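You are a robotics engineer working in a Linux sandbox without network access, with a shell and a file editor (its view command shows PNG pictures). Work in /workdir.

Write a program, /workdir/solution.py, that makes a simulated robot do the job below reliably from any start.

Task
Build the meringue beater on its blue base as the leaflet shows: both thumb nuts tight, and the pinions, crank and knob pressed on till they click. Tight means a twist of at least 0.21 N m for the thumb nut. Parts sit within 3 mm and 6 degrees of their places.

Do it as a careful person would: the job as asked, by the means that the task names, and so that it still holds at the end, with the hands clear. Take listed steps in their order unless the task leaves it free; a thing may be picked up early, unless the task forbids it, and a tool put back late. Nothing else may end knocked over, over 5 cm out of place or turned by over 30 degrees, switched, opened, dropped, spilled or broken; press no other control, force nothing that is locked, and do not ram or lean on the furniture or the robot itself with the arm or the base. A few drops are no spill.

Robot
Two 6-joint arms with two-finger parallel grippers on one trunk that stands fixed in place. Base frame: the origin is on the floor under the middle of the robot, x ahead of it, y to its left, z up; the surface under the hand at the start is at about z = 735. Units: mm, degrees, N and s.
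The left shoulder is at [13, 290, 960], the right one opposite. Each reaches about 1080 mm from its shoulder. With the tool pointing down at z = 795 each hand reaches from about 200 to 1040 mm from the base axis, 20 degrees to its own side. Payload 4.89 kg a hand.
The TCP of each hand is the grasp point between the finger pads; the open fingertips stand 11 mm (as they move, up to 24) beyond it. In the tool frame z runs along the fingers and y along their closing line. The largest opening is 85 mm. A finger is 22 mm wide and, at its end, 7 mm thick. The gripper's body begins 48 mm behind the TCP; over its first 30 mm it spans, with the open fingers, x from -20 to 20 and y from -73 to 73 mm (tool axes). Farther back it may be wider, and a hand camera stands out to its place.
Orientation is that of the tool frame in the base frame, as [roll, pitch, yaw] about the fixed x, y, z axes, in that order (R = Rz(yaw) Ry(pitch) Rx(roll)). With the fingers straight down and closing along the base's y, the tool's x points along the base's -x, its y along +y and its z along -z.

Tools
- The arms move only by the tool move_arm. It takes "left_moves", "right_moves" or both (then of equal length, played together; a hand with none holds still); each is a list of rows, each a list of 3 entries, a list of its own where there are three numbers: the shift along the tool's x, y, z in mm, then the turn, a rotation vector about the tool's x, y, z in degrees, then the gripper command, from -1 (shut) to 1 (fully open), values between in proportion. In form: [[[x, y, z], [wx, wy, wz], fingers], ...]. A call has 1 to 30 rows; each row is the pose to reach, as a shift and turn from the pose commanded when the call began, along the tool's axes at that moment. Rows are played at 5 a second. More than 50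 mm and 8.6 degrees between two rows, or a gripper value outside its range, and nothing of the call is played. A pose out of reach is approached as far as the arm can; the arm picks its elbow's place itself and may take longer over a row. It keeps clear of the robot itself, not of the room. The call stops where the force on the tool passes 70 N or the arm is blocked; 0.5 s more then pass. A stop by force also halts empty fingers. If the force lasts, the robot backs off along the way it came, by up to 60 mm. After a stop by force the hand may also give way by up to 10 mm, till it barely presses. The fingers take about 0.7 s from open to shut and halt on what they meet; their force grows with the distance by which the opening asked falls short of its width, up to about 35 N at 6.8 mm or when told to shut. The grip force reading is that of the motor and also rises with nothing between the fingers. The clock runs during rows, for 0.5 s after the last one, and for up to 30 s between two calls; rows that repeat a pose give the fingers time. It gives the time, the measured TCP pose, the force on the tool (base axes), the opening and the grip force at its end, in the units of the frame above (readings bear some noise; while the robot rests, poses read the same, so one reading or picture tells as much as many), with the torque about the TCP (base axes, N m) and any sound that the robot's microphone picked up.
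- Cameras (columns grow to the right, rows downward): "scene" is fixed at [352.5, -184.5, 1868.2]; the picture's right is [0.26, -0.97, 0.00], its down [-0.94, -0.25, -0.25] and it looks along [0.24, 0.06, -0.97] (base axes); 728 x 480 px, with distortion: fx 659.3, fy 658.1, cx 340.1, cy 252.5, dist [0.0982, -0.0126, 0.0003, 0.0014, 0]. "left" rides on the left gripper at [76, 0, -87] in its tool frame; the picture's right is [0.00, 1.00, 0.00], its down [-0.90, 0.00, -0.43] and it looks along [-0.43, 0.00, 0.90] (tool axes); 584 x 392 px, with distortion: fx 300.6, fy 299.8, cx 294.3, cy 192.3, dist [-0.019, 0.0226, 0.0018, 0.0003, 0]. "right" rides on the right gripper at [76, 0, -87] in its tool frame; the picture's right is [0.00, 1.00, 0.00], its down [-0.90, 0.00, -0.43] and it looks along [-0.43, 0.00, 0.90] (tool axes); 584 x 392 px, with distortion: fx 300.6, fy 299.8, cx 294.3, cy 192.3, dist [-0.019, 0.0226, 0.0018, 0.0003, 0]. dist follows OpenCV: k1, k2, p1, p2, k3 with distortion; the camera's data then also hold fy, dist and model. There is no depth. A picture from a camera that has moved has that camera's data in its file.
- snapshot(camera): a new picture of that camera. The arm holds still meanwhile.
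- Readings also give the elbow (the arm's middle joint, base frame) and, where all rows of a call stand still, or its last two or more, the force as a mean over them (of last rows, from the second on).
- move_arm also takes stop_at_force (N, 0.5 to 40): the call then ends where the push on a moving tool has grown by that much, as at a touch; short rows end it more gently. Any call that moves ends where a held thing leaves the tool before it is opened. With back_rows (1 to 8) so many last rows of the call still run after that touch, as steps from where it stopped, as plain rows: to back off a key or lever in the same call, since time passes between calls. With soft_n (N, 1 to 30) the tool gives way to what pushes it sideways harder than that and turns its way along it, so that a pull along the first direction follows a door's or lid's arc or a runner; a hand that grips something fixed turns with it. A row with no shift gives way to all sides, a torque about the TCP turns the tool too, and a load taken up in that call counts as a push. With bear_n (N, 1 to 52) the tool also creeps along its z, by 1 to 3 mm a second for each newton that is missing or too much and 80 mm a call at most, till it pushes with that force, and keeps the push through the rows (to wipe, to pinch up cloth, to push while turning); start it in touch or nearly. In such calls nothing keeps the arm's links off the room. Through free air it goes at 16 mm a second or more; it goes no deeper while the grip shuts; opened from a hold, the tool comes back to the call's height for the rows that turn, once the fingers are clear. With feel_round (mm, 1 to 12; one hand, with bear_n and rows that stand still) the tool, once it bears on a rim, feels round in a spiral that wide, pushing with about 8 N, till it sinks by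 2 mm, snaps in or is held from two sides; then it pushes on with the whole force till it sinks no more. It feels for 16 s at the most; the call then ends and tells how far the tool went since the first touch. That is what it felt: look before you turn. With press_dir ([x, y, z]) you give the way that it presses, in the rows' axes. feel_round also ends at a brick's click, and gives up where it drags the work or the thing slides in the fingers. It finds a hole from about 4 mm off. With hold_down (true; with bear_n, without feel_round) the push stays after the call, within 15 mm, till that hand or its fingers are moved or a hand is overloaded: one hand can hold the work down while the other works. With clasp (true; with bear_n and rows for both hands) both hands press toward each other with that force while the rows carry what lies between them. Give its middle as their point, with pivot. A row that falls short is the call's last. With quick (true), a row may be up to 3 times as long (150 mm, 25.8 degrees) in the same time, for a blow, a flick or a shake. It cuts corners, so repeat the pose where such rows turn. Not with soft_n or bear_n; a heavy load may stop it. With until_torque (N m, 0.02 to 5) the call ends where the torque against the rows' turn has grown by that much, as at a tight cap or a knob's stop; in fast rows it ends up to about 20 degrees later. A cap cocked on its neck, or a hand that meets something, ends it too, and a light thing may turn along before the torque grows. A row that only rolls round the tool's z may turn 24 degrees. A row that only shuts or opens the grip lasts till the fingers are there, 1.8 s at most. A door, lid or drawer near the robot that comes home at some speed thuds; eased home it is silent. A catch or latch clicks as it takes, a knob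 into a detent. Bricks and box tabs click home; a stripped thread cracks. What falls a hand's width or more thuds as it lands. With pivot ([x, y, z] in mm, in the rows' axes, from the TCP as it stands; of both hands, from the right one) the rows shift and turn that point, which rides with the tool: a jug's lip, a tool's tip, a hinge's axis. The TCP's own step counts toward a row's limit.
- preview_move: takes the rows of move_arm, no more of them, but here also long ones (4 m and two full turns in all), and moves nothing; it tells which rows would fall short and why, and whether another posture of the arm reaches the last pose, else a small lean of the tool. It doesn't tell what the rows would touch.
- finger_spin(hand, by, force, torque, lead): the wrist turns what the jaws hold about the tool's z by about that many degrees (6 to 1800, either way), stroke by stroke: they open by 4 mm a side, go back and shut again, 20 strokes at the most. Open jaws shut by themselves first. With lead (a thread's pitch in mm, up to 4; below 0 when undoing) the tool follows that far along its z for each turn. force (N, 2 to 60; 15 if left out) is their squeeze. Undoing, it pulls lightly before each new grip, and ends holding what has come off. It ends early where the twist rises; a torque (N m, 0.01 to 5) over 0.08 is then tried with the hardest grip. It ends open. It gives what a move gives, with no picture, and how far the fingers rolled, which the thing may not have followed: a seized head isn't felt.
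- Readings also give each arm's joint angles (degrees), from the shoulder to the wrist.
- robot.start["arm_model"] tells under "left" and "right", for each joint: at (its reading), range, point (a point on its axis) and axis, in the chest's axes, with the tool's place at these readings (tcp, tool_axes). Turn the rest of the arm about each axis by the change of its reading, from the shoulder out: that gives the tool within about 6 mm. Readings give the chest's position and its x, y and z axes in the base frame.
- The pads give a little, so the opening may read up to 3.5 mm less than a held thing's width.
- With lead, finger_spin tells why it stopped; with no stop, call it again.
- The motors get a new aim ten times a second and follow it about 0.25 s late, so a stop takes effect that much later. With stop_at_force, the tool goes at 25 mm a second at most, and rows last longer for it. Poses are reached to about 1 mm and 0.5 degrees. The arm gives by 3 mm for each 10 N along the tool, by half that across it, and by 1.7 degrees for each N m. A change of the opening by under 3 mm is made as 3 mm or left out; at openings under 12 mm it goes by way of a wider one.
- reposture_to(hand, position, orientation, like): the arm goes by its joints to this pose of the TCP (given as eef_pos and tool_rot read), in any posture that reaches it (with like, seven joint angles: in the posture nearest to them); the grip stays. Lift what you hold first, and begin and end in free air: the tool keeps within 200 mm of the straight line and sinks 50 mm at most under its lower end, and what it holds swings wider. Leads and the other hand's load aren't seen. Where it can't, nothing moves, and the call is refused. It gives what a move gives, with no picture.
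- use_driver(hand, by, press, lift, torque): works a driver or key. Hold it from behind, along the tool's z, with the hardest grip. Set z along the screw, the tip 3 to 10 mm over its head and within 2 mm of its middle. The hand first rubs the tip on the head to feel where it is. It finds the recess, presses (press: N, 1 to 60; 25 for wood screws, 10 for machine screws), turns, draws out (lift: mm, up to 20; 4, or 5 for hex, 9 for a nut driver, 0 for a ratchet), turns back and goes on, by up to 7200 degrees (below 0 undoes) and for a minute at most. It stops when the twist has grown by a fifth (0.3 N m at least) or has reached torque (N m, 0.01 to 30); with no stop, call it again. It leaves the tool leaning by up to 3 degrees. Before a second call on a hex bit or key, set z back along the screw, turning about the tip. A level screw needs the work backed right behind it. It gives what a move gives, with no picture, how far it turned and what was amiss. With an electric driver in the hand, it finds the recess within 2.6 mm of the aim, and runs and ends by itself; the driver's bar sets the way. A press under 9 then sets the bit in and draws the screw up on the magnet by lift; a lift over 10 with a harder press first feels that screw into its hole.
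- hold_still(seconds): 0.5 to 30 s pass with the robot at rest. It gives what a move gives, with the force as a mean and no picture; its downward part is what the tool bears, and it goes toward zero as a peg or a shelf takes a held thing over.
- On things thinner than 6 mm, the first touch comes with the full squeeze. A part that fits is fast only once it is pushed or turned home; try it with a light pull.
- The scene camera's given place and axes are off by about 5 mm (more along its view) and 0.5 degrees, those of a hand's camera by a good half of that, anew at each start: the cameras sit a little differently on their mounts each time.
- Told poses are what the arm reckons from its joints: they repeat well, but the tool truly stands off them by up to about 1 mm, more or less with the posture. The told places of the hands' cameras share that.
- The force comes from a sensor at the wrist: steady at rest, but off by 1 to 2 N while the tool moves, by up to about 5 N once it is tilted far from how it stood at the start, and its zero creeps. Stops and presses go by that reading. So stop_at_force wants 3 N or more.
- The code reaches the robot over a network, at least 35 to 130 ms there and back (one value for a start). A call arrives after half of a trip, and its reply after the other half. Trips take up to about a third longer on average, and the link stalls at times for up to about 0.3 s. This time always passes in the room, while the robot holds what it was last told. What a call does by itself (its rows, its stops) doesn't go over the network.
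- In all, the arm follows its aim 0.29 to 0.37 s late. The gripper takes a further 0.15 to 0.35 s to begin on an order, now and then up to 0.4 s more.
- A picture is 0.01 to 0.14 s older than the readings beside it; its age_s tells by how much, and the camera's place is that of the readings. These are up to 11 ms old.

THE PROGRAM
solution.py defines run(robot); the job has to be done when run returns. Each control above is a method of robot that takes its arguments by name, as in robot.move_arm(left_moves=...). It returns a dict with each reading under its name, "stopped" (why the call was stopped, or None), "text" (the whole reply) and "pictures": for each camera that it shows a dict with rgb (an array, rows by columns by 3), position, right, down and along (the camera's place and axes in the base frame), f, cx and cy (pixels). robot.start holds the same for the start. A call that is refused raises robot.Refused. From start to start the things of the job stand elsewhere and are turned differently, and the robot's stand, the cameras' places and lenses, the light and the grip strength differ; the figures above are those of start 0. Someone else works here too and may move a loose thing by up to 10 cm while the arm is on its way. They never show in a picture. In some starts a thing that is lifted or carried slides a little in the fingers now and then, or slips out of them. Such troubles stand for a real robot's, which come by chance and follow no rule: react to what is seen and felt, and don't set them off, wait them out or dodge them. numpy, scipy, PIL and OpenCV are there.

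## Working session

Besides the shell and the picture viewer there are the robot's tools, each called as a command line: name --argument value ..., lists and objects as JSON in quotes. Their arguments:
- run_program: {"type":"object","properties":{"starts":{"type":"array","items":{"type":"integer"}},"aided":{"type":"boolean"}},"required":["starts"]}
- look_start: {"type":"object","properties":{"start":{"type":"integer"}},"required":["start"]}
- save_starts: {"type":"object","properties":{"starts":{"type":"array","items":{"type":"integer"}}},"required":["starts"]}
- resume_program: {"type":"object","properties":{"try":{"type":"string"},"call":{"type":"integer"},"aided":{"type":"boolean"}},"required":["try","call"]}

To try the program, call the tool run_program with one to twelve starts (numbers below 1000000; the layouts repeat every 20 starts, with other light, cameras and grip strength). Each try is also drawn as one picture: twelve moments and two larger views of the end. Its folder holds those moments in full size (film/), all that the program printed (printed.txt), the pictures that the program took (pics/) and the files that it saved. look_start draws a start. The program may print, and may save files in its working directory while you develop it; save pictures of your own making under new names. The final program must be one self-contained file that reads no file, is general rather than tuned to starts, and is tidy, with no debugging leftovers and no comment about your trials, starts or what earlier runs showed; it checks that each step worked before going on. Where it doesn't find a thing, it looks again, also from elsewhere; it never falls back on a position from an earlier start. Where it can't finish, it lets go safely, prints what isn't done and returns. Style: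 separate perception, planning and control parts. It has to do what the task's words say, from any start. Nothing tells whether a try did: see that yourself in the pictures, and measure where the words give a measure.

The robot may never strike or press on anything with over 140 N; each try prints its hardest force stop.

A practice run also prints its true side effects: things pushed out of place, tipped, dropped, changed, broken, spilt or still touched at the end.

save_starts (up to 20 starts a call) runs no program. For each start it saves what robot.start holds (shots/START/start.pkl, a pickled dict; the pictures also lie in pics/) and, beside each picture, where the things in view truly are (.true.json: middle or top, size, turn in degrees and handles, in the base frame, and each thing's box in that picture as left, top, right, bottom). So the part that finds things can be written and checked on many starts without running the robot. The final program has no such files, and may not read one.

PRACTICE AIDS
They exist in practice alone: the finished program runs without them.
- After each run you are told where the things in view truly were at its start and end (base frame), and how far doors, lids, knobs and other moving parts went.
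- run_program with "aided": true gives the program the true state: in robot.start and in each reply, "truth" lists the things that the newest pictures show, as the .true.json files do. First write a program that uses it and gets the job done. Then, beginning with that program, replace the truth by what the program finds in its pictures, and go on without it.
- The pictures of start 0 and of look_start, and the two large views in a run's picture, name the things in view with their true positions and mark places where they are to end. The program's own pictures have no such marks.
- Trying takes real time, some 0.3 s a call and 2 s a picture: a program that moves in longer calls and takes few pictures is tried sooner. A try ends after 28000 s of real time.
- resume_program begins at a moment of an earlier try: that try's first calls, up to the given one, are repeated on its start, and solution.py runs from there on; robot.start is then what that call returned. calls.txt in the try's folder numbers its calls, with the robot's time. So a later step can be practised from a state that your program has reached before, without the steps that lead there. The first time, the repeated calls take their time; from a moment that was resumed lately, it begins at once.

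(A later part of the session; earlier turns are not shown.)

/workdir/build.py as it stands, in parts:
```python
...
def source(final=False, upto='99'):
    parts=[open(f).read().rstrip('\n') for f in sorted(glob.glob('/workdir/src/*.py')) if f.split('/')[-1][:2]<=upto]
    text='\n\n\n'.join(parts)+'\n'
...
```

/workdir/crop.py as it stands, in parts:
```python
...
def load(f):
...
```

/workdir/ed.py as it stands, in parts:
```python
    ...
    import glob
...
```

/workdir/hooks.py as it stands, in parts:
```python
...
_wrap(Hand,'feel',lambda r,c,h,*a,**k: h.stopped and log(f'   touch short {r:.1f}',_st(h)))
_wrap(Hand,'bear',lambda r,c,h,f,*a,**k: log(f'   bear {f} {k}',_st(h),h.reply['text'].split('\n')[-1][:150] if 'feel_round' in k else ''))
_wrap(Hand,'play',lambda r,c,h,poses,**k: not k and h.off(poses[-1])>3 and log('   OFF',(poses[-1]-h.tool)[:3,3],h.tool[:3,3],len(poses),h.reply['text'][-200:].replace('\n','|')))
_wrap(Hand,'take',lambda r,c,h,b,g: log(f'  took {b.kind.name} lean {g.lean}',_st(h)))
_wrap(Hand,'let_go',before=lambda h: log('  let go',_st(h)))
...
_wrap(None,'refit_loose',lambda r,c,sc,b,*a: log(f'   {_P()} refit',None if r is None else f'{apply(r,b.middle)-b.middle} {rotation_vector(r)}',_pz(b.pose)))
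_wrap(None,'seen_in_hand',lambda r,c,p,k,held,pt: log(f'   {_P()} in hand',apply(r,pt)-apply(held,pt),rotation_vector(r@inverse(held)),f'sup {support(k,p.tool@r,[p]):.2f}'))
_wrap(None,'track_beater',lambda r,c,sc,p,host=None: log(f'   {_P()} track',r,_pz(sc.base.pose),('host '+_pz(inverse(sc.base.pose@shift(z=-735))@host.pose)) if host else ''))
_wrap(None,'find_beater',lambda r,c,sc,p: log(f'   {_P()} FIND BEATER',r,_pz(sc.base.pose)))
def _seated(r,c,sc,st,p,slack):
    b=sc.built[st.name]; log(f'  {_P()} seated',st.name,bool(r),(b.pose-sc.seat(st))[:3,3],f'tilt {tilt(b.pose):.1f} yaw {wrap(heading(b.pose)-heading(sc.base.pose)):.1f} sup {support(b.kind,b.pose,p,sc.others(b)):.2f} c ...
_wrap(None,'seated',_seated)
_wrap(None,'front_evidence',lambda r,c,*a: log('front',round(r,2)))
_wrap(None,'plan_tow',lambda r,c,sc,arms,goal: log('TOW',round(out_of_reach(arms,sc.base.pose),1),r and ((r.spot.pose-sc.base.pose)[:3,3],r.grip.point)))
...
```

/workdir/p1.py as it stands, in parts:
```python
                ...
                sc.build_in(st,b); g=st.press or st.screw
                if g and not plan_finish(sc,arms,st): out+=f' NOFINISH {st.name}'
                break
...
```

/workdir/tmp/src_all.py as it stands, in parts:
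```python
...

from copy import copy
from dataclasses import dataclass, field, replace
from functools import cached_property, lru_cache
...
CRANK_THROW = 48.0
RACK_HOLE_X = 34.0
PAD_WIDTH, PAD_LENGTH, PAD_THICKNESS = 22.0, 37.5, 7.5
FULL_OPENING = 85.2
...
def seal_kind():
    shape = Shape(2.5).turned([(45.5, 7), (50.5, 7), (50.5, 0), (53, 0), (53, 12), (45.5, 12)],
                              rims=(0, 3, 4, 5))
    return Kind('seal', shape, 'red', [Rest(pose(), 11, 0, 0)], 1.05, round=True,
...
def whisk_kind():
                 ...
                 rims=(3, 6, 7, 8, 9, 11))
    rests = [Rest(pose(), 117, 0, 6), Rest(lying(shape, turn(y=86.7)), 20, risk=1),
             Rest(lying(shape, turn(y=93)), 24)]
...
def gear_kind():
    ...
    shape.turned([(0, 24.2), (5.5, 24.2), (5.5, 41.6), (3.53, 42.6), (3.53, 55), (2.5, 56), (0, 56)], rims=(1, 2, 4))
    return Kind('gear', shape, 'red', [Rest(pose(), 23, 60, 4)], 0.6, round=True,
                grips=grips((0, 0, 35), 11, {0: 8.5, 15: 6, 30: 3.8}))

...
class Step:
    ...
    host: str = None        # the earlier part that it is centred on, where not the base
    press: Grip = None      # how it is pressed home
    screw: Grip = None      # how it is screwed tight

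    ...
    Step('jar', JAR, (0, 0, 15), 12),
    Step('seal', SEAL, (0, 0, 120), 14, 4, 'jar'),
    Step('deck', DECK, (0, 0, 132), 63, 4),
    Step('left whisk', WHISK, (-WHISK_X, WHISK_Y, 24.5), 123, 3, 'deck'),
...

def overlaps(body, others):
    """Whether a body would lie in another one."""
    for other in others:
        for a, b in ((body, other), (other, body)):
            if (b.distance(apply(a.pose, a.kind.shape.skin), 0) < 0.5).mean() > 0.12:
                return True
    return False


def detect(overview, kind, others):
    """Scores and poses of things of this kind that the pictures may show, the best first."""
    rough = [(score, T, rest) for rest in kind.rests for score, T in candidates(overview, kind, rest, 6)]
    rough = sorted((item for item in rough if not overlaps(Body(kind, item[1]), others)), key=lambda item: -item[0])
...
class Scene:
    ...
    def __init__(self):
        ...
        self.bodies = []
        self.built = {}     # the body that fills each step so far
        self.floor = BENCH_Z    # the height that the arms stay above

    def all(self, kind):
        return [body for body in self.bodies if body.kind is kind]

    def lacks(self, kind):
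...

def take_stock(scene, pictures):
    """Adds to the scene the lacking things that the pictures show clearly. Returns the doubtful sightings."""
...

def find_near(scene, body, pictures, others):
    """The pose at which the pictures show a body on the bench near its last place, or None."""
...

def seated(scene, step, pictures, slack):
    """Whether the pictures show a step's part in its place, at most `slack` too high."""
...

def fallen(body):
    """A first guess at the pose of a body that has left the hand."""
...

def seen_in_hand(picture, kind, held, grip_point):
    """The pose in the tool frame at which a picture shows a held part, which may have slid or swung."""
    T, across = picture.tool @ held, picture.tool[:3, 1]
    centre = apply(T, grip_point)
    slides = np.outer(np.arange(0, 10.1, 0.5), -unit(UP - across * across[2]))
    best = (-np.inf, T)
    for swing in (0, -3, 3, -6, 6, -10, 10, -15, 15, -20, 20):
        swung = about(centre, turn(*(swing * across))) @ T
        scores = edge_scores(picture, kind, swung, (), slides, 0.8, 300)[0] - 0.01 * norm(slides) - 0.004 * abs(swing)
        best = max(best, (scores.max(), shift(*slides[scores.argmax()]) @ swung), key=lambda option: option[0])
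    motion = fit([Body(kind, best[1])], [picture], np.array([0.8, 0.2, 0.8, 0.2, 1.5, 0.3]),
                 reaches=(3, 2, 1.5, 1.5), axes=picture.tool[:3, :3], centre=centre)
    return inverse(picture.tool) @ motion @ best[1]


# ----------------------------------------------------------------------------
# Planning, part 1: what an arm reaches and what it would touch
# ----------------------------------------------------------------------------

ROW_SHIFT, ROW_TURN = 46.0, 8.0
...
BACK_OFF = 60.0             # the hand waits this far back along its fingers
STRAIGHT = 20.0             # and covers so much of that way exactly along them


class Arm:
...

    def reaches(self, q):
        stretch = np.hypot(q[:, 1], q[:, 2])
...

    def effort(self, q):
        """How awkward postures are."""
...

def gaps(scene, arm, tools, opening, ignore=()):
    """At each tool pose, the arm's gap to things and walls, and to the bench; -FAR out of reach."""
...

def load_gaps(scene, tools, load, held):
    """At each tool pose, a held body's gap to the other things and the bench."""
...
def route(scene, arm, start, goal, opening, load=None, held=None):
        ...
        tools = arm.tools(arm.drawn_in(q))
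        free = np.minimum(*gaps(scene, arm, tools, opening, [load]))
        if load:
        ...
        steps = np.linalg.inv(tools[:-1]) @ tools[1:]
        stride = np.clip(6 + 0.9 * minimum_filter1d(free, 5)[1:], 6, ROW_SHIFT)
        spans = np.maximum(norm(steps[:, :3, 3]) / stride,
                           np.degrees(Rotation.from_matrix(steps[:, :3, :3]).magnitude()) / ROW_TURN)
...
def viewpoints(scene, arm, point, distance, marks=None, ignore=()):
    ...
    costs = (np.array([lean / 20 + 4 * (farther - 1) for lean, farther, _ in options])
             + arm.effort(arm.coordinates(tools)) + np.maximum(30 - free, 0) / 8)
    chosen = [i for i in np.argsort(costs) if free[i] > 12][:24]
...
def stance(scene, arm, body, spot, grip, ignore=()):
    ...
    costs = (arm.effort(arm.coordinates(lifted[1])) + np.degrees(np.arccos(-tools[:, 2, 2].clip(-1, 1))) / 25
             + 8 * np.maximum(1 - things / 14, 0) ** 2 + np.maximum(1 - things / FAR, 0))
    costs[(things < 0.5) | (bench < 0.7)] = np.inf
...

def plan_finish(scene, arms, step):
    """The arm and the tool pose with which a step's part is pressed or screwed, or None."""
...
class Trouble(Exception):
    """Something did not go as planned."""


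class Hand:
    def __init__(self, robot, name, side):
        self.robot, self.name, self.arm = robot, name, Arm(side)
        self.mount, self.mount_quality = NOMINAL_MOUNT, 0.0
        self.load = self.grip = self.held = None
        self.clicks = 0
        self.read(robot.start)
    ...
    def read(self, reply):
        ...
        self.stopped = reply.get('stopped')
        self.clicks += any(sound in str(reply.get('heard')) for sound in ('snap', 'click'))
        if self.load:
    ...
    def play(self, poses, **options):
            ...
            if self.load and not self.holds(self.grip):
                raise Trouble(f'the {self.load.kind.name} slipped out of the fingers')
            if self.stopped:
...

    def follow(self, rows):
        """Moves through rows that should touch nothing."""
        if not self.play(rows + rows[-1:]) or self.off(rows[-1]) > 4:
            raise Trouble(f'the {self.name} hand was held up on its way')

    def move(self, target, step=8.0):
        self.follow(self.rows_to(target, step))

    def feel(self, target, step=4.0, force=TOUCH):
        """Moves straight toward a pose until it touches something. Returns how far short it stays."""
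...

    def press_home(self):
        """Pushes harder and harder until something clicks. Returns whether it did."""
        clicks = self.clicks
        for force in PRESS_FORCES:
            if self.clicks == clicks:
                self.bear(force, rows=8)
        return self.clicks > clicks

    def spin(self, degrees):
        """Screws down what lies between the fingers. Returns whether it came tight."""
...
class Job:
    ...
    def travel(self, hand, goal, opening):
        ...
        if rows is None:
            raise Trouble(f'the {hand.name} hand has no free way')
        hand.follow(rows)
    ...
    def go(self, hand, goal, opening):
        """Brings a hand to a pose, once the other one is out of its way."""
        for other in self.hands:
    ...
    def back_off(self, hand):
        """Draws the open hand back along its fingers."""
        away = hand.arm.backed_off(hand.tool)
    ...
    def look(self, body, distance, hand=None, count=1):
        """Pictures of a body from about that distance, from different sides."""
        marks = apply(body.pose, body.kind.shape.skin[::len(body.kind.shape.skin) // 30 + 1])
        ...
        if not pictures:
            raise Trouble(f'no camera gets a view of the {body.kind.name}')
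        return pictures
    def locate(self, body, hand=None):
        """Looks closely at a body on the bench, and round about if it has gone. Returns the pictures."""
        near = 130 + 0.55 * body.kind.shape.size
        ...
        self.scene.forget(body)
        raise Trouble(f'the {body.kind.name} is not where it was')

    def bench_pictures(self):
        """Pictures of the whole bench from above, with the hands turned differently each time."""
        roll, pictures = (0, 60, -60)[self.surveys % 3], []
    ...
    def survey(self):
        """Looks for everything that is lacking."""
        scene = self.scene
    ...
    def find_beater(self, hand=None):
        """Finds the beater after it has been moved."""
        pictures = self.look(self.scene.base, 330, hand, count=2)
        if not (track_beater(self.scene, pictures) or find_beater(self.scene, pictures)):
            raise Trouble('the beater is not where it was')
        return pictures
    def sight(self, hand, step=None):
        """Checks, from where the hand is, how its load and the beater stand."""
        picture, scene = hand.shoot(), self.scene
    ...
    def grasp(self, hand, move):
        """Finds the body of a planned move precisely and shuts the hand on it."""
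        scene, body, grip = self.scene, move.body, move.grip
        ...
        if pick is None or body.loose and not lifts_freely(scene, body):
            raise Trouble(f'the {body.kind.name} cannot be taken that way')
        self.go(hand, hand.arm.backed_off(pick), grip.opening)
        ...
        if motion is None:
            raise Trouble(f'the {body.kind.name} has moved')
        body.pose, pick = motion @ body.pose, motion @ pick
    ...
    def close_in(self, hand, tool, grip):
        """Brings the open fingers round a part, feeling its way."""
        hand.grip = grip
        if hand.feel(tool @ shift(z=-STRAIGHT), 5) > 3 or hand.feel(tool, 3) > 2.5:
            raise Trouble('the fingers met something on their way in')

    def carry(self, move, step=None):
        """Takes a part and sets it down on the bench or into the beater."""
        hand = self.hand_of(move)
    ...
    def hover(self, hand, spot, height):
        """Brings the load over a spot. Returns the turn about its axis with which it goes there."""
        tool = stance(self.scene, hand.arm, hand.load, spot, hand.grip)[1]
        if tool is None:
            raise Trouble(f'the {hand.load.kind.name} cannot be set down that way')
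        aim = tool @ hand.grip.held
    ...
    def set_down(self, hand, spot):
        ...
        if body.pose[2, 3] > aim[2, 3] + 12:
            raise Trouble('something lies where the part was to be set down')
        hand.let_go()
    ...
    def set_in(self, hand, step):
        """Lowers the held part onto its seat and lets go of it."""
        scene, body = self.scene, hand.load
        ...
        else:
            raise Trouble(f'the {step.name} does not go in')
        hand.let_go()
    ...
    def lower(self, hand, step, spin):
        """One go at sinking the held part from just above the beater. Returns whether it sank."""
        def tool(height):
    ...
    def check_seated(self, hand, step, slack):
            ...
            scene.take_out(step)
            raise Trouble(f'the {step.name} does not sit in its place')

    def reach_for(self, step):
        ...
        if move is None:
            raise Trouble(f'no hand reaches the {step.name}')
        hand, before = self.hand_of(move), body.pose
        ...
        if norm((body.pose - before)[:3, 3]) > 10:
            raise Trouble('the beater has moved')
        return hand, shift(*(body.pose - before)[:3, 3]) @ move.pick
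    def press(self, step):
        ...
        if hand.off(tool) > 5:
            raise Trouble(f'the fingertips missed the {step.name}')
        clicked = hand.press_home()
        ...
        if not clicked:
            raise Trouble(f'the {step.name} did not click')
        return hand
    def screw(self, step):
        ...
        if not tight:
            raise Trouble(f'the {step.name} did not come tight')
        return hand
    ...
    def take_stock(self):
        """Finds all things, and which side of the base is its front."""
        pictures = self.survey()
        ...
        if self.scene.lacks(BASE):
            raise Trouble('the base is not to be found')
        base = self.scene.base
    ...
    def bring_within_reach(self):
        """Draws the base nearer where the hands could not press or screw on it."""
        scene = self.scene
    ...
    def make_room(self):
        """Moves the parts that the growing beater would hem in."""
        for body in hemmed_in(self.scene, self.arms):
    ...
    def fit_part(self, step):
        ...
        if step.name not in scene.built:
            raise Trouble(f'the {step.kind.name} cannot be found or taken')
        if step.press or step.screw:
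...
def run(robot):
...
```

```bash
cd /workdir; cp -r src tmp/src_ctx5 && cat > tmp/edit.py <<'E'
import sys; sys.path.insert(0,'/workdir')
from ed import *
# ---- head
sub('00',"from copy import copy\n","from contextlib import suppress\nfrom copy import copy\n")
# ---- parts
sub('20',"Rest(pose(), 117, 0, 6)","Rest(pose(), 117, 0, 15)")
sub('20',"""    return Kind('gear', shape, 'red', [Rest(pose(), 23, 60, 4)], 0.6, round=True,
                grips=grips((0, 0, 35), 11, {0: 8.5, 15: 6, 30: 3.8}))""",
"""    rests = [Rest(pose(), 23, 60, 8), Rest(lying(shape, turn(y=31.8)), 8, risk=2, depth=26),
             Rest(lying(shape, turn(y=129)), 6, depth=42)]
    return Kind('gear', shape, 'red', rests, 0.6, round=True,
                grips=grips((0, 0, 35), 11, {0: 8.5, 15: 6, 30: 3.8}) + grips((0, 0, 41), 11, {85: 10}, risk=2))""")
sub('20',"Step('seal', SEAL, (0, 0, 120), 14, 4, 'jar'),","Step('seal', SEAL, (0, 0, 120), 14, 2.2, 'jar', hook=True),")
sub('20',"Step('deck', DECK, (0, 0, 132), 63, 4),","Step('deck', DECK, (0, 0, 132), 63, 2.2),")
sub('20',"    press: Grip = None      # how it is pressed home\n","    hook: bool = False      # it goes round a rim, which it has to catch on one side first\n    press: Grip = None      # how it is pressed home\n")
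# ---- survey
between('35',"def overlaps(body, others):","def detect(",'''def overlaps(body, others):
    """Whether a body would lie in another one, or under the leaning leaflet."""
    for other in others:
        if other.kind is LEAFLET and other.distance(body.middle + np.outer(np.arange(0, 270, 10), UP)).min() < 14:
            return True
        for a, b in ((body, other), (other, body)):
            if (b.distance(apply(a.pose, a.kind.shape.skin), 0) < 0.5).mean() > 0.12:
                return True
    return False


''')
# ---- scene
sub('37',"        self.floor = BENCH_Z    # the height that the arms stay above\n",
"        self.floor = BENCH_Z    # the height that the arms stay above\n        self.shunned = []   # tool poses at which something has just gone wrong\n")
between('37',"def take_stock(scene, pictures):","def find_near(","")
between('37',"def seated(scene, step, pictures, slack):","def fallen(",'''def shows_built(scene, step, pictures):
    """Whether the pictures show a step's part on the beater. Where they do, its pose is brought up to date."""
    body = scene.built[step.name]
    before, body.pose = body.pose, refit_built(scene, body, pictures, np.array([1, 1, 2, 1, 1, 2]))
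    if min(support(body.kind, body.pose, pictures, scene.others(body)), colour_share(scene, body, pictures)) > 0.2:
        return True
    body.pose = before
    return False


def sits_well(scene, step, slack):
    """Whether a step's part is in its place, at most `slack` too high."""
    T = scene.built[step.name].pose
    x, y, z = (T - scene.seat(step))[:3, 3]
    return np.hypot(x, y) < 3 and z < slack and tilt(T) < (2 if step.hook else 5)


''')
between('37',"def seen_in_hand(",None,'''def seen_in_hand(picture, kind, held, grip_point):
    """The pose in the tool frame of a held part. It changes only where the picture clearly shows
    that the part has slid or swung between the pads."""
    T, across = picture.tool @ held, picture.tool[:3, 1]
    centre, down = apply(T, grip_point), -unit(UP - across * across[2])
    slides = np.array([a * down + b * np.cross(down, across) for a in np.arange(-3, 10.1, 0.5) for b in range(-5, 6)])
    options = [(support(kind, T, [picture]) + 0.06, T)]
    for swings, play, doubt in (((0,), 0.01, 0), ((-20, -14, -9, -5, 5, 9, 14, 20), 1.5, 0.15)):
        guesses = []
        for swing in swings:
            swung = about(centre, turn(*(swing * across))) @ T
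            scores = edge_scores(picture, kind, swung, (), slides, 0.8, 300)[0] - 0.01 * norm(slides)
            guesses.append((scores.max(), shift(*slides[scores.argmax()]) @ swung))
        guess = max(guesses, key=lambda option: option[0])[1]
        fitted = fit([Body(kind, guess)], [picture], np.array([0.8, 0.2, 0.8, 0.05, play, 0.05]),
                     reaches=(3, 2, 1.5, 1.5), axes=picture.tool[:3, :3], centre=centre) @ guess
        options.append((support(kind, fitted, [picture]) - doubt, fitted))
    return inverse(picture.tool) @ max(options, key=lambda option: option[0])[1]
''')
# ---- planning
sub('40',"STRAIGHT = 20.0             # and covers so much of that way exactly along them\n",
"STRAIGHT = 20.0             # and covers so much of that way exactly along them\nTRUNK = np.array([130.0, 330.0, 905.0])     # how far the robot's body reaches ahead, aside and up\n")
between('40',"    def reaches(self, q):","    def effort(",'''    def reaches(self, q, leeway=0.0):
        """Which postures are within the arm's limits. Those on the way may use some of the margin."""
        stretch = np.hypot(q[:, 1], q[:, 2])
        angles = np.c_[-self.side * q[:, 0] - 55, -56 - q[:, 3], q[:, 3] - 85, np.abs(q[:, 4:]) - (58, 168)]
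        return ((stretch <= self.STRETCH + 1.5 + leeway) & (stretch > 240 - 3 * leeway) & (q[:, 1] > 60 - 3 * leeway)
                & (angles < leeway).all(1))

''')
between('40',"def gaps(scene, arm, tools, opening, ignore=()):","def load_gaps(",'''def gaps(scene, arm, tools, opening, ignore=(), leeway=0.0):
    """At each tool pose, the arm's gap to things, walls and trunk, and to the bench; -FAR out of reach."""
    q = arm.coordinates(tools)
    ok = arm.reaches(q, leeway)
    things, bench = np.full(len(q), -FAR), np.full(len(q), -FAR)
    if ok.any():
        balls = hand_balls(round(opening))
        points = np.concatenate([spread(tools[ok], balls), arm.balls(q[ok])], 1)
        radii = np.r_[balls[:, 3], arm.RADII]
        to_trunk = norm(np.maximum(np.where((0, 1, 0), np.abs(points), points) - TRUNK, 0))
        things[ok] = np.minimum(gaps_to([b for b in scene.bodies if b not in ignore], points, radii),
                                (np.minimum(scene.bench.to_walls(points), to_trunk) - radii).min(1))
        bench[ok] = (points[..., 2] - radii).min(1) - scene.floor
    return things, bench


def distrust(scene, tools):
    """A cost for tool poses that are like those at which something has just gone wrong."""
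    costs = np.zeros(len(tools))
    for T in scene.shunned:
        costs += 5 * ((np.abs(tools - T)[:, :3, :3].max((1, 2)) < 0.35) & (norm((tools - T)[:, :3, 3]) < 130))
    return costs


''')
sub('40',"free = np.minimum(*gaps(scene, arm, tools, opening, [load]))","free = np.minimum(*gaps(scene, arm, tools, opening, [load], leeway=5))")
sub('40',"""        stride = np.clip(6 + 0.9 * minimum_filter1d(free, 5)[1:], 6, ROW_SHIFT)
""","""        room = np.minimum(minimum_filter1d(free, 5), 12 + norm(tools[:, :3, 3] - goal[:3, 3]))
        stride = np.clip(6 + 0.9 * room[1:], 6, ROW_SHIFT)
""")
sub('40',"+ arm.effort(arm.coordinates(tools)) + np.maximum(30 - free, 0) / 8)","+ arm.effort(arm.coordinates(tools)) + np.maximum(30 - free, 0) / 8 + distrust(scene, tools))")
sub('45',"+ np.maximum(1 - things / FAR, 0))","+ np.maximum(1 - things / FAR, 0) + distrust(scene, tools))")
between('45',"def plan_finish(",None,'''def plan_hold(scene, arms, step, choice):
    """The best of the given grips on a part that is on the beater, with its arm and tool pose; or None."""
    body, moves = scene.built[step.name], []
    spot = Spot(shift(*body.pose[:3, 3]) @ turn(z=heading(body.pose)), seat=True)
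    for arm, grip in product(arms, choice):
        cost, tool = stance(scene, arm, body, spot, grip, [scene.built.get(step.host)])
        moves.append(Move(cost + grip.risk, body, arm, grip, tool, spot))
    return cheapest(moves)
''')
# ---- control
sub('50','''    """Something did not go as planned."""
''','''    """Something did not go as planned."""


class Slip(Trouble):
    """What the hand held has left it."""
''')
sub('50',"raise Trouble(f'the {self.load.kind.name} slipped out","raise Slip(f'the {self.load.kind.name} slipped out")
between('50',"    def follow(self, rows):","    def move(",'''    def follow(self, rows):
        """Moves through rows that should touch nothing, and comes to rest."""
        arrived = self.play(rows + rows[-1:])
        if arrived and self.off(rows[-1]) > 1.5:
            arrived = self.play([self.tool] * 2) and self.play(self.rows_to(rows[-1], 8))
        if not arrived or self.off(rows[-1]) > 4:
            raise Trouble(f'the {self.name} hand was held up on its way')

''')
between('50',"    def press_home(self):","    def spin(",'''    def press_home(self):
        """Pushes harder and harder until something has clicked."""
        for force in PRESS_FORCES:
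            self.bear(force, rows=8)
            if self.clicked:
                break

''')
sub('50',"self.clicks = 0","self.clicked = False")
sub('50',"self.clicks += any(","self.clicked |= any(")
E
python3 tmp/edit.py && cat > src/60_job.py <<'E'
# ----------------------------------------------------------------------------
# The job: look, take, set in, check
# ----------------------------------------------------------------------------

SURVEY_X, SURVEY_Y, SURVEY_Z = (400, 620, 840), 230, 1060
ATTEMPTS = 10


class Job:
    def __init__(self, robot):
        self.robot, self.scene = robot, Scene()
        self.hands = [Hand(robot, 'left', 1), Hand(robot, 'right', -1)]
        self.arms = [hand.arm for hand in self.hands]
        self.goal = pose()      # of the latest way that a hand set out on
        self.surveys = 0
        self.finished = []      # the steps whose part has clicked or come tight
        self.done = []

    # -- getting about --

    def hand_of(self, move):
        return self.hands[self.arms.index(move.arm)]

    def travel(self, hand, goal, opening):
        self.goal = goal
        if opening < hand.opening:
            hand.set_jaws(opening)
        rows = route(self.scene, hand.arm, hand.tool, goal, hand.width, hand.load, hand.held)
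        if rows is None:
            raise Trouble(f'the {hand.name} hand has no free way')
        hand.follow(rows)
        hand.set_jaws(opening)

    def park(self, hand):
        home = shift(310, 450 * hand.arm.side, 1080) @ turn(y=180)
        if hand.off(home) > 10:
            self.travel(hand, home, FULL_OPENING)

    def go(self, hand, goal, opening):
        """Brings a hand to a pose, once the other one is out of its way."""
        for other in self.hands:
            if other is not hand:
                self.park(other)
        self.travel(hand, goal, opening)

    def back_off(self, hand):
        """Draws the open hand back along its fingers."""
        away = hand.arm.backed_off(hand.tool)
        hand.play(hand.rows_to(hand.arm.nearest(hand.tool @ shift(z=-STRAIGHT)), 5))
        hand.move(away, 12)

    # -- looking --

    def look(self, body, distance, hand=None, count=1):
        """Pictures of a body from about that distance, from different sides."""
        marks = apply(body.pose, body.kind.shape.skin[::len(body.kind.shape.skin) // 30 + 1])
        ignore = self.scene.beater if body.kind is BASE else [body]
        options = [(cost + 6 * (hand not in (None, each)), each, tool) for each in self.hands
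                   for cost, tool in viewpoints(self.scene, each.arm, body.middle, distance, marks, ignore)]
        pictures = []
        for _, each, tool in sorted(options, key=lambda option: option[0]):
            eye = (tool @ each.mount)[:3, 3]
            if len(pictures) < count and all(norm(eye - picture.eye) > 0.4 * distance for picture in pictures):
                if route(self.scene, each.arm, each.tool, tool, FULL_OPENING):
                    self.go(each, tool, FULL_OPENING)
                    pictures.append(each.shoot())
                    hand = each
        if not pictures:
            raise Trouble(f'no camera gets a view of the {body.kind.name}')
        return pictures

    def locate(self, body, hand=None):
        """Looks closely at a body on the bench, and round about if it has gone. Returns the pictures."""
        if body.kind is BASE:
            return self.find_beater(hand)
        near = 130 + 0.55 * body.kind.shape.size
        for distance in (near, 300, near):
            pictures = self.look(body, distance, hand, count=2)
            T, before = find_near(self.scene, body, pictures, self.scene.others(body)), body.middle
            if T is not None:
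                self.scene.put(body, T)
                if distance == near and norm(body.middle - before) < 40:
                    return pictures
            elif distance != near:
                break
        self.scene.forget(body)
        raise Trouble(f'the {body.kind.name} is not where it was')

    def bench_pictures(self):
        """Pictures of the whole bench from above, with the hands turned differently each time."""
        roll, pictures = (0, 60, -60)[self.surveys % 3], []
        self.surveys += 1
        for hand in self.hands:
            shots = []
            for x in SURVEY_X:
                tool = shift(x, SURVEY_Y * hand.arm.side, SURVEY_Z) @ turn(z=roll * hand.arm.side) @ turn(y=180)
                self.go(hand, hand.arm.nearest(tool), FULL_OPENING)
                shots.append(hand.shoot())
            pictures += hand.calibrate(shots)
        return pictures

    def pick_out(self, kind, overview):
        """Adds to the scene the lacking things of a kind that an overview shows; doubtful ones after a closer look."""
        scene, looked_at = self.scene, []
        for score, T in detect(overview, kind, scene.bodies):
            body = Body(kind, T)
            if scene.lacks(kind) and score >= 0.6 * kind.sure and not overlaps(body, scene.bodies + looked_at):
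                if score < kind.sure and len(looked_at) < 3:
                    looked_at.append(body)
                    T = find_near(scene, body, self.look(body, 230, count=2), scene.bodies)
                elif score < kind.sure:
                    break
                if T is not None:
                    scene.put(body, T)

    def survey(self):
        """Looks for everything that is lacking."""
        scene = self.scene
        try:
            scene.floor = BENCH_Z + scene.unknown_height()
            pictures = self.bench_pictures()
            if scene.lacks(LEAFLET):
                scene.bench = find_bench(Overview(pictures, *WHOLE_AREA))
            for kind in filter(scene.lacks, SEARCH_ORDER):
                scene.floor = BENCH_Z + scene.unknown_height()
                self.pick_out(kind, scene.overview(pictures, *WHOLE_AREA, scene.bodies))
        finally:
            scene.floor = BENCH_Z
        return pictures

    def find_beater(self, hand=None):
        """Finds the beater after it has been moved."""
        pictures = self.look(self.scene.base, 330, hand, count=2)
        if not (find_beater(self.scene, pictures) or track_beater(self.scene, pictures)):
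            raise Trouble('the beater is not where it was')
        return pictures

    def sight(self, hand, step=None):
        """Checks, from where the hand is, how its load and the beater stand."""
        picture, scene = hand.shoot(), self.scene
        if hand.load:
            hand.held = seen_in_hand(picture, hand.load.kind, hand.held, hand.grip.point)
            hand.load.pose = hand.tool @ hand.held
        if step and not track_beater(scene, [picture], scene.built.get(step.host)):
            if not find_beater(scene, [picture]):
                scene.beater_lost = True
                raise Trouble('the beater is not where it was')

    # -- handling --

    def grasp(self, hand, move):
        """Finds the body of a planned move precisely and shuts the hand on it."""
        scene, body, grip = self.scene, move.body, move.grip
        pictures = self.locate(body, hand)
        pick = stance(scene, hand.arm, body, Spot(body.pose), grip)[1]
        if pick is None or body.loose and not lifts_freely(scene, body):
            raise Trouble(f'the {body.kind.name} cannot be taken that way')
        self.go(hand, hand.arm.backed_off(pick), grip.opening)
        motion = refit_loose(scene, body, hand.shoot(), pictures)
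        if motion is None:
            raise Trouble(f'the {body.kind.name} has moved')
        body.pose, pick = motion @ body.pose, motion @ pick
        self.close_in(hand, pick, grip)
        hand.take(body, grip.spun(inverse(pick) @ body.pose))

    def close_in(self, hand, tool, grip):
        """Brings the open fingers round a part, feeling its way."""
        hand.grip = grip
        if hand.feel(tool @ shift(z=-STRAIGHT), 5) > 3 or hand.feel(tool, 3) > 2.5:
            raise Trouble('the fingers met something on their way in')

    def carry(self, move, step=None):
        """Takes a part and sets it down on the bench or into the beater."""
        hand = self.hand_of(move)
        self.grasp(hand, move)
        hand.move(hand.arm.nearest(shift(z=20) @ hand.tool), 4)
        if move.spot.seat:
            self.set_in(hand, step, self.hover_over_seat(hand, step))
        else:
            self.set_down(hand, move.spot)

    def hover(self, hand, spot, height):
        """Brings the load over a spot. Returns the turn about its axis with which it goes there."""
        tool = stance(self.scene, hand.arm, hand.load, spot, hand.grip)[1]
        if tool is None:
            raise Trouble(f'the {hand.load.kind.name} cannot be set down that way')
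        aim = tool @ hand.grip.held
        self.go(hand, hand.arm.nearest(shift(z=height) @ aim @ inverse(hand.held)), 0)
        return inverse(spot.pose) @ aim

    def hover_over_seat(self, hand, step):
        """The same for the load's seat, which it follows if the beater has been moved."""
        for _ in range(3):
            seat = self.scene.seat(step)
            spin = self.hover(hand, Spot(seat, step.rise, seat=True), max(step.rise + 22, 205 - step.seat[2]))
            self.sight(hand, step)
            if norm((self.scene.seat(step) - seat)[:3, 3]) < 10:
                return spin
        raise Trouble('the beater does not stand still')

    def set_down(self, hand, spot):
        body = hand.load
        aim = spot.pose @ self.hover(hand, spot, 45)
        self.sight(hand)
        hand.feel(shift(z=8) @ aim @ inverse(hand.held), 5)
        hand.feel(shift(z=-3) @ aim @ inverse(hand.held), 1.5, 4)
        if body.pose[2, 3] > aim[2, 3] + 12:
            raise Trouble('something lies where the part was to be set down')
        hand.let_go()
        self.scene.put(body, aim if spot.settled is None else spot.settled)
        self.back_off(hand)

    def set_in(self, hand, step, spin):
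        """Lowers the held part onto its seat and lets go of it."""
        body = hand.load
        try:
            if not any(self.lower(hand, step, spin) for _ in range(3)):
                raise Trouble(f'the {step.name} does not go in')
        except Slip:
            body.pose = self.scene.seat(step) @ spin
        hand.let_go()
        self.scene.build_in(step, body)
        self.back_off(hand)

    def lower(self, hand, step, spin):
        """One go at sinking the held part from just above the beater. Returns whether it sank."""
        def tool(height):
            return shift(z=height) @ self.scene.seat(step) @ spin @ inverse(hand.held)

        def height():
            return (hand.load.pose - self.scene.seat(step))[2, 3]

        hand.feel(tool(step.rise), 5)
        self.sight(hand, step)
        if step.hook:
            self.hook_on(hand, tool(0))
        else:
            hand.feel(tool(step.rise - 3))
        hand.feel(tool(-3), 2 if step.rise < 70 else 4)
        for options in ({}, {'feel_round': 3}):
            if height() > step.slack:
                hand.bear(10, **options)
        if height() <= step.slack:
            return True
        hand.feel(shift(z=step.rise - height()) @ hand.tool, 3, 15)
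        return False

    def hook_on(self, hand, seated):
        """Catches the jar's rim with the far side of the slanted seal, draws it close and lays the seal flat."""
        centre = (seated @ hand.held)[:3, 3]
        far = unit((centre - apply(seated @ hand.held, hand.grip.point)) * (1, 1, 0))

        def tool(out, up, slant):
            slanted = about(centre + SEAL_RADIUS * far, turn(*(slant * np.cross(UP, far))))
            return shift(*(out * far + up * UP)) @ slanted @ seated

        hand.feel(tool(3, 11, 6))
        hand.feel(tool(3, 2.8, 6), 1.5, 3)
        for out, up, slant in ((-1.7, 2.8, 6), (-1.7, 2.2, 3.5), (-1.7, 1.5, 1.5)):
            hand.feel(tool(out, up, slant), 1, 8)

    def reach_for(self, step, choice):
        """Brings a hand to just above a part on the beater. Returns the hand, its pose on the part, and the grip."""
        body = self.scene.built[step.name]
        move = plan_hold(self.scene, self.arms, step, choice)
        if move is None:
            raise Trouble(f'no hand reaches the {step.name}')
        hand, before = self.hand_of(move), body.pose
        self.go(hand, hand.arm.backed_off(move.pick), move.grip.opening)
        self.sight(hand, step)
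        if norm((body.pose - before)[:3, 3]) > 10:
            raise Trouble('the beater has moved')
        return hand, shift(*(body.pose - before)[:3, 3]) @ move.pick, move.grip

    def set_in_anew(self, step):
        """Takes a part that has stuck on its way down, and lowers it again."""
        hand, tool, grip = self.reach_for(step, step.kind.grips)
        body = self.scene.built[step.name]
        self.close_in(hand, tool, grip)
        hand.take(body, grip.spun(inverse(tool) @ body.pose))
        self.scene.take_out(step)
        self.set_in(hand, step, turn(z=heading(body.pose) - heading(self.scene.base.pose) if body.kind.round else 0))
        return hand

    def check_seated(self, hand, step, slack):
        """Looks whether a step's part sits in its place, at most `slack` too high. Raises if it has gone."""
        scene, body = self.scene, self.scene.built[step.name]
        if shows_built(scene, step, [hand.shoot()]) and sits_well(scene, step, slack):
            return True
        pictures = self.look(body, 150 + 0.55 * body.kind.shape.size, hand, count=2)
        if not track_beater(scene, pictures):
            pictures = self.find_beater(hand)
        if not shows_built(scene, step, pictures):
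            scene.take_out(step)
            scene.put(body, fallen(body))
            raise Trouble(f'the {step.name} is not on the beater')
        return sits_well(scene, step, slack)

    def press(self, step):
        hand, tool, _ = self.reach_for(step, [step.press])
        hand.feel(tool @ shift(z=-10), 5)
        hand.feel(tool @ shift(z=6), 1.5)
        if hand.off(tool) > 5:
            raise Trouble(f'the fingertips missed the {step.name}')
        hand.press_home()
        self.back_off(hand)
        if not any(each.clicked for each in self.hands):
            raise Trouble(f'the {step.name} did not click')
        return hand

    def screw(self, step):
        hand, tool, grip = self.reach_for(step, [step.screw])
        self.close_in(hand, tool, grip)
        tight = any(hand.spin(720) for _ in range(6))
        body = self.scene.built[step.name]
        body.pose = shift(z=(hand.tool - tool)[2, 3]) @ body.pose
        self.back_off(hand)
        if not tight:
            raise Trouble(f'the {step.name} did not come tight')
        return hand

    # -- the steps --

    def take_stock(self):
        """Finds all things, and which side of the base is its front."""
        pictures = self.survey()
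        if any(self.scene.lacks(kind) for kind in SEARCH_ORDER):
            pictures += self.survey()
        if self.scene.lacks(BASE):
            raise Trouble('the base is not to be found')
        base = self.scene.base
        evidence = front_evidence(base, pictures, self.scene.others(base))
        if abs(evidence) < 0.2:
            evidence += front_evidence(base, self.look(base, 240, count=3), self.scene.others(base))
        if evidence < 0:
            base.pose = base.pose @ turn(z=180)

    def bring_within_reach(self):
        """Draws the base nearer where the hands could not press or screw on it."""
        scene = self.scene
        goal = tow_goal(scene, self.arms)
        for _ in range(5):
            move = out_of_reach(self.arms, scene.base.pose) > 0 and plan_tow(scene, self.arms, goal)
            if not move:
                break
            hand, way = self.hand_of(move), (move.spot.pose - scene.base.pose)[:3, 3]
            self.grasp(hand, move)
            hand.feel(shift(*way) @ hand.tool, 2, 35)
            hand.let_go()
            self.back_off(hand)
            self.find_beater(hand)

    def make_room(self):
        """Moves the parts that the growing beater would hem in."""
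        for body in hemmed_in(self.scene, self.arms):
            move = move_aside(self.scene, self.arms, body)
            if move:
                self.carry(move)

    def bring(self, step):
        """Brings a step's part to its seat, by way of the bench where need be. Returns the hand that did."""
        scene = self.scene
        for _ in range(6):
            move = plan_step(scene, self.arms, step)
            if move:
                self.carry(move, step)
                if move.spot.seat:
                    return self.hand_of(move)
            elif scene.lacks(step.kind):
                self.survey()
                if scene.lacks(step.kind):
                    break
            else:
                self.locate(next(body for body in scene.all(step.kind) if body.loose))
        raise Trouble(f'the {step.kind.name} cannot be found or taken')

    def fit_part(self, step):
        """Does one step of the leaflet, or what is left of it."""
        hand = None if step.name in self.scene.built else self.bring(step)
        if step not in self.finished:
            if not self.check_seated(hand or self.hands[0], step, step.slack + 1.5):
                if not self.check_seated(self.set_in_anew(step), step, step.slack + 2.5):
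                    raise Trouble(f'the {step.name} does not sit in its place')
            if not (step.press or step.screw):
                return
            hand = self.press(step) if step.press else self.screw(step)
            self.finished.append(step)
        if not self.check_seated(hand or self.hands[0], step, 3.5):
            self.finished.remove(step)
            raise Trouble(f'the {step.name} is not down on its seat')

    def put_away(self, hand):
        """Sets the held part down on a free place of the bench."""
        hand.feel(hand.arm.nearest(shift(z=25) @ hand.tool), 4, 15)
        spots = [(stance(self.scene, hand.arm, hand.load, spot, hand.grip)[0] + spot.risk, spot)
                 for spot in bench_spots(self.scene, hand.load)]
        if not spots:
            raise Trouble('there is no free place on the bench')
        self.set_down(hand, min(spots, key=lambda option: option[0])[1])

    def recover(self):
        """Leaves both hands empty and clear of things, and finds what has been lost."""
        scene = self.scene
        for hand in self.hands:
            body = hand.load
            if body and body.loose and hand.holds(hand.grip):
                self.put_away(hand)
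            elif body:
                hand.let_go()
                if body.loose:
                    scene.put(body, fallen(body))
            if min(gaps(scene, hand.arm, hand.tool[None], hand.width, leeway=5))[0] < 15:
                hand.set_jaws(max(hand.grip.opening if hand.grip else 0, hand.opening))
                self.back_off(hand)
            if body and body.loose:
                self.locate(body, hand)
        if scene.beater_lost:
            self.find_beater()
            scene.beater_lost = False

    def persist(self, action, *arguments):
        """Tries an action again and again, tidying up after each trouble and shunning what led to it."""
        self.scene.shunned.clear()
        for attempt in range(ATTEMPTS):
            try:
                if attempt:
                    self.recover()
                return action(*arguments)
            except (Trouble, self.robot.Refused) as trouble:
                reason = str(trouble)
                print(f'Trouble: {reason}.')
                self.scene.shunned.append(self.goal)
        raise Trouble(reason)

    def build(self):
        self.persist(self.take_stock)
        self.persist(self.bring_within_reach)
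        with suppress(Trouble):
            self.persist(self.make_room)
        for step in STEPS:
            for hand in self.hands:
                hand.clicked = False
            self.persist(self.fit_part, step)
            self.done.append(step)

    def stand_clear(self):
        """Leaves both hands empty and out of the way. A part that finds no better place is set straight down."""
        with suppress(Trouble):
            self.persist(self.recover)
        for hand in self.hands:
            with suppress(Trouble):
                if hand.load:
                    hand.feel(shift(z=BENCH_Z - hand.tool[2, 3]) @ hand.tool)
                    hand.let_go()
                    self.back_off(hand)
                self.persist(self.park, hand)


def run(robot):
    job = Job(robot)
    try:
        job.build()
    except Trouble as trouble:
        print(f'Gave up: {trouble}.')
    job.stand_clear()
    missing = [step.name for step in STEPS if step not in job.done]
    print(f'Not done: {", ".join(missing)}.' if missing else 'The beater is built.')
E
python3 - <<'E'
from ed import *
sub('20',"RACK_HOLE_X = 34.0\n","SEAL_RADIUS = 50.5\nRACK_HOLE_X = 34.0\n")
sub('20',"[(45.5, 7), (50.5, 7), (50.5, 0), (53, 0), (53, 12), (45.5, 12)],\n                              rims","[(45.5, 7), (SEAL_RADIUS, 7), (SEAL_RADIUS, 0), (53, 0), (53, 12), (45.5, 12)],\n                              rims")
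between('37',"        self.built = {}","    def all(",'''        self.built = {}             # the body that fills each step so far
        self.beater_lost = False
        self.floor = BENCH_Z        # the height that the arms stay above
        self.shunned = []           # tool poses at which something has just gone wrong

''')
between('hooks.py',"def _seated(","_wrap(None,'front_evidence'",'''def _seated(r,c,sc,st,p):
    b=sc.built[st.name]; log(f'  {_P()} seated',st.name,bool(r),(b.pose-sc.seat(st))[:3,3],f'tilt {tilt(b.pose):.1f} yaw {wrap(heading(b.pose)-heading(sc.base.pose)):.1f} sup {support(b.kind,b.pose,p,sc.others(b)):.2f} col {colour_share(sc,b,p):.2f}',_tr(b))
_wrap(None,'shows_built',_seated)
def _tr(b):
    t=[t for t in _S.get('truth') or [] if b.kind.name in t['name']]
    if not t: return ''
    t=min(t,key=lambda t:norm(b.middle-t['centre'])); return f"| true z {t['centre'][2]:.0f} tilt {t['tilt']}"
_wrap(Job,'hook_on',lambda r,c,j,h,s: log('   hooked',_st(h)))
_wrap(Job,'set_in_anew',before=lambda j,s: log('ANEW',s.name))
''')
sub('hooks.py',"lambda r,c,h,poses,**k: not k and h.off(poses[-1])>3 and log('   OFF',(poses[-1]-h.tool)[:3,3],h.tool[:3,3],len(poses),h.reply['text'][-200:].replace('\\n','|')))","lambda r,c,h,poses,**k: not k and len(poses)>6 and h.off(poses[-1])>3 and log('   OFF',(poses[-1]-h.tool)[:3,3],h.tool[:3,3],len(poses),h.reply['text'][:160].replace('\\n','|')))")
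sub('hooks.py',"_wrap(None,'seen_in_hand',lambda r,c,p,k,held,pt: log(","_wrap(None,'seen_in_hand',lambda r,c,p,k,held,pt: norm((r-held)[:3,3])>.01 and log(")
sub('p1.py',"plan_finish(sc,arms,st)","plan_hold(sc,arms,st,[g])")
E
python3 build.py hooks.py; python3 h1.py 014_start0 014_start3 014_start11 | awk '{print}' | cut -c1-140
```

```text
2272 lines
t0 16 jar 0 prior err [-0.5  0.7 -1.3] est err [ 0.8 -0.  -0.8] tilt prior 0.1 est 0.1 true 0 sup 0.21>0.50
t0 22 whisk 0 prior err [-0.5 -0.2 -1.1] est err [-0.5 -0.2 -1.1] tilt prior 0.2 est 0.2 true 0 sup 0.56>0.56
t0 26 seal 0 prior err [-1.  -0.9  1.4] est err [-0.2 -1.  -0.9] tilt prior 0.2 est 0.2 true 1 sup 0.48>0.73
t0 32 deck 0 prior err [0.5 0.3 0.2] est err [0.5 0.3 0.2] tilt prior 0.2 est 0.2 true 0 sup 0.67>0.67
t0 44 whisk 87 prior err [ 0.2 -0.4 -0.3] est err [ 0.2 -0.4 -0.3] tilt prior 86.7 est 86.7 true 87 sup 0.00>0.00
t0 48 whisk 30 prior err [-0.  -0.7  0.1] est err [-0.  -0.7  0.1] tilt prior 0.1 est 0.1 true 1 sup 0.54>0.54
t0 54 whisk 87 prior err [ 0.9 -0.4  0.5] est err [ 0.9 -0.4  0.5] tilt prior 86.6 est 86.6 true 87 sup 0.65>0.65
t0 58 whisk 30 prior err [ 0.  -0.6 -0.2] est err [ 0.  -0.6 -0.2] tilt prior 0.2 est 0.2 true 0 sup 0.67>0.67
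t0 64 whisk 0 prior err [-1.2 -0.6 -1. ] est err [-1.2 -0.6 -1. ] tilt prior 0.2 est 0.2 true 0 sup 0.50>0.50
t0 70 pinion 0 prior err [-0.3 -0.3 -1. ] est err [-0.3 -0.3 -1. ] tilt prior 0.4 est 0.4 true 0 sup 0.43>0.43
t0 80 pinion 0 prior err [-0.3 -0.3  0.1] est err [-0.3 -0.3  0.1] tilt prior 0.3 est 0.3 true 0 sup 0.47>0.47
t0 90 gear 0 prior err [-0.2 -0.4 -0. ] est err [-0.2 -0.4 -0. ] tilt prior 0.3 est 0.3 true 1 sup 0.19>0.19
t0 96 bridge 0 prior err [-0.   0.2 -0. ] est err [-0.   0.2 -0. ] tilt prior 0.3 est 0.3 true 0 sup 0.70>0.70
t0 102 nut 0 prior err [-0.1 -0.5 -0.4] est err [-0.1 -0.5 -0.4] tilt prior 0.1 est 0.1 true 0 sup 0.56>0.56
t0 110 nut 0 prior err [ 0.1 -0.6 -0.5] est err [ 0.1 -0.6 -0.5] tilt prior 0.1 est 0.1 true 0 sup 0.62>0.62
t0 118 crank 70 prior err [-0.  -0.5  0.1] est err [-0.  -0.5  0.1] tilt prior 22.0 est 22.0 true 22 sup 0.48>0.48
t0 122 crank 0 prior err [ 0.9  0.1 -0.3] est err [ 0.9  0.1 -0.3] tilt prior 0.6 est 0.6 true 0 sup 0.39>0.39
t0 130 knob 40 prior err [ 0.1 -0.1 -0.7] est err [ 0.1 -0.1 -0.7] tilt prior 0.2 est 0.2 true 2 sup 0.58>0.58
t3 9 jar 0 prior err [-0.5  0.  -1.2] est err [-0.1 -0.5 -0.3] tilt prior 0.5 est 0.5 true 1 sup 0.32>0.46
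t3 15 seal 0 prior err [ 0.2 -1.   1.2] est err [ 0.3 -1.1 -0.8] tilt prior 0.2 est 0.2 true 1 sup 0.58>0.77
t3 23 deck 0 prior err [0.3 0.4 0.5] est err [0.3 0.4 0.5] tilt prior 0.2 est 0.2 true 0 sup 0.65>0.65
t3 29 whisk 0 prior err [-0.5 -0.2  0.3] est err [-0.5 -0.2  0.3] tilt prior 0.1 est 0.1 true 0 sup 0.48>0.48
t3 35 whisk 0 prior err [-0.3 -0.  -1. ] est err [-0.3 -0.  -1. ] tilt prior 0.3 est 0.3 true 0 sup 0.48>0.48
t3 41 pinion 0 prior err [ 0.2 -0.1  0.5] est err [ 0.2 -0.1  0.5] tilt prior 0.1 est 0.1 true 0 sup 0.40>0.40
t3 49 pinion 0 prior err [0.3 0.2 0.1] est err [0.3 0.2 0.1] tilt prior 0.4 est 0.4 true 1 sup 0.45>0.45
t3 59 gear 0 prior err [ 0.1  0.4 -0.2] est err [-1.5  0.3  2.8] tilt prior 0.1 est 0.1 true 1 sup 0.19>0.25
t3 65 bridge 0 prior err [-0.1  0.1  0.5] est err [-0.1  0.1  0.5] tilt prior 0.3 est 0.3 true 0 sup 0.76>0.76
t3 71 nut 0 prior err [-0.5  0.4  0.3] est err [-0.5  0.4  0.3] tilt prior 0.1 est 0.1 true 1 sup 0.63>0.63
t3 79 nut 0 prior err [ 0.   0.3 -0.4] est err [ 0.   0.3 -0.4] tilt prior 0.4 est 0.4 true 1 sup 0.60>0.60
t3 87 crank 70 prior err [-0.1  0.4  0. ] est err [-0.1  0.4  0. ] tilt prior 21.9 est 21.9 true 22 sup 0.50>0.50
t3 91 crank 0 prior err [ 0.6  0.1 -0.1] est err [-0.  -0.5 -0. ] tilt prior 0.2 est 0.2 true 0 sup 0.32>0.38
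t3 99 knob 40 prior err [-0.4  0.1 -0.5] est err [-0.4  0.1 -0.5] tilt prior 0.1 est 0.1 true 3 sup 0.63>0.63
11 60 jar 0 prior err [ 0.  -1.1 -0.9] est err [ 0.  -1.1 -0.9] tilt prior 0.3 est 0.3 true 0 sup 0.28>0.28
11 66 seal 0 prior err [-0.7  0.7  0.7] est err [ 0.2  0.6 -0.6] tilt prior 0.3 est 0.3 true 1 sup 0.58>0.75
11 72 deck 0 prior err [0.4 0.3 0. ] est err [-0.4  0.5 -0.2] tilt prior 0.3 est 0.2 true 0 sup 0.68>0.77
11 76 deck 0 prior err [-0.1  0.3  0.6] est err [-0.1  0.3  0.6] tilt prior 0.1 est 0.1 true 0 sup 0.74>0.74
11 82 whisk 30 prior err [ 0.4  0.  -0. ] est err [ 0.4  0.  -0. ] tilt prior 0.2 est 0.2 true 0 sup 0.50>0.50
11 88 whisk 30 prior err [ 0.3 -0.3 -0.3] est err [ 0.3 -0.3 -0.3] tilt prior 0.2 est 0.2 true 1 sup 0.60>0.60
11 94 pinion 0 prior err [-0.8 -0.2 -0.1] est err [-0.8 -0.2 -0.1] tilt prior 0.1 est 0.1 true 1 sup 0.40>0.40
11 108 pinion 30 prior err [-0.  -1.3 -1.6] est err [ 0.  -1.  -0.4] tilt prior 0.1 est 0.1 true 5 sup 0.28>0.40
```

```bash
cd /workdir; python3 w.py 014_start3 59:gear:45 58:gear:45 91:crank:45 49:pinion:25; cp tmp/a.png tmp/b.png; python3 w.py 014_start3 59:gear:45 58:gear:45 91:crank:45 49:pinion:25 -n; python3 -c "
import cv2,numpy as np
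cv2.imwrite('tmp/a.png',np.vstack([cv2.imread('tmp/b.png'),cv2.imread('tmp/a.png')]))"
```

```text
(no output)
```

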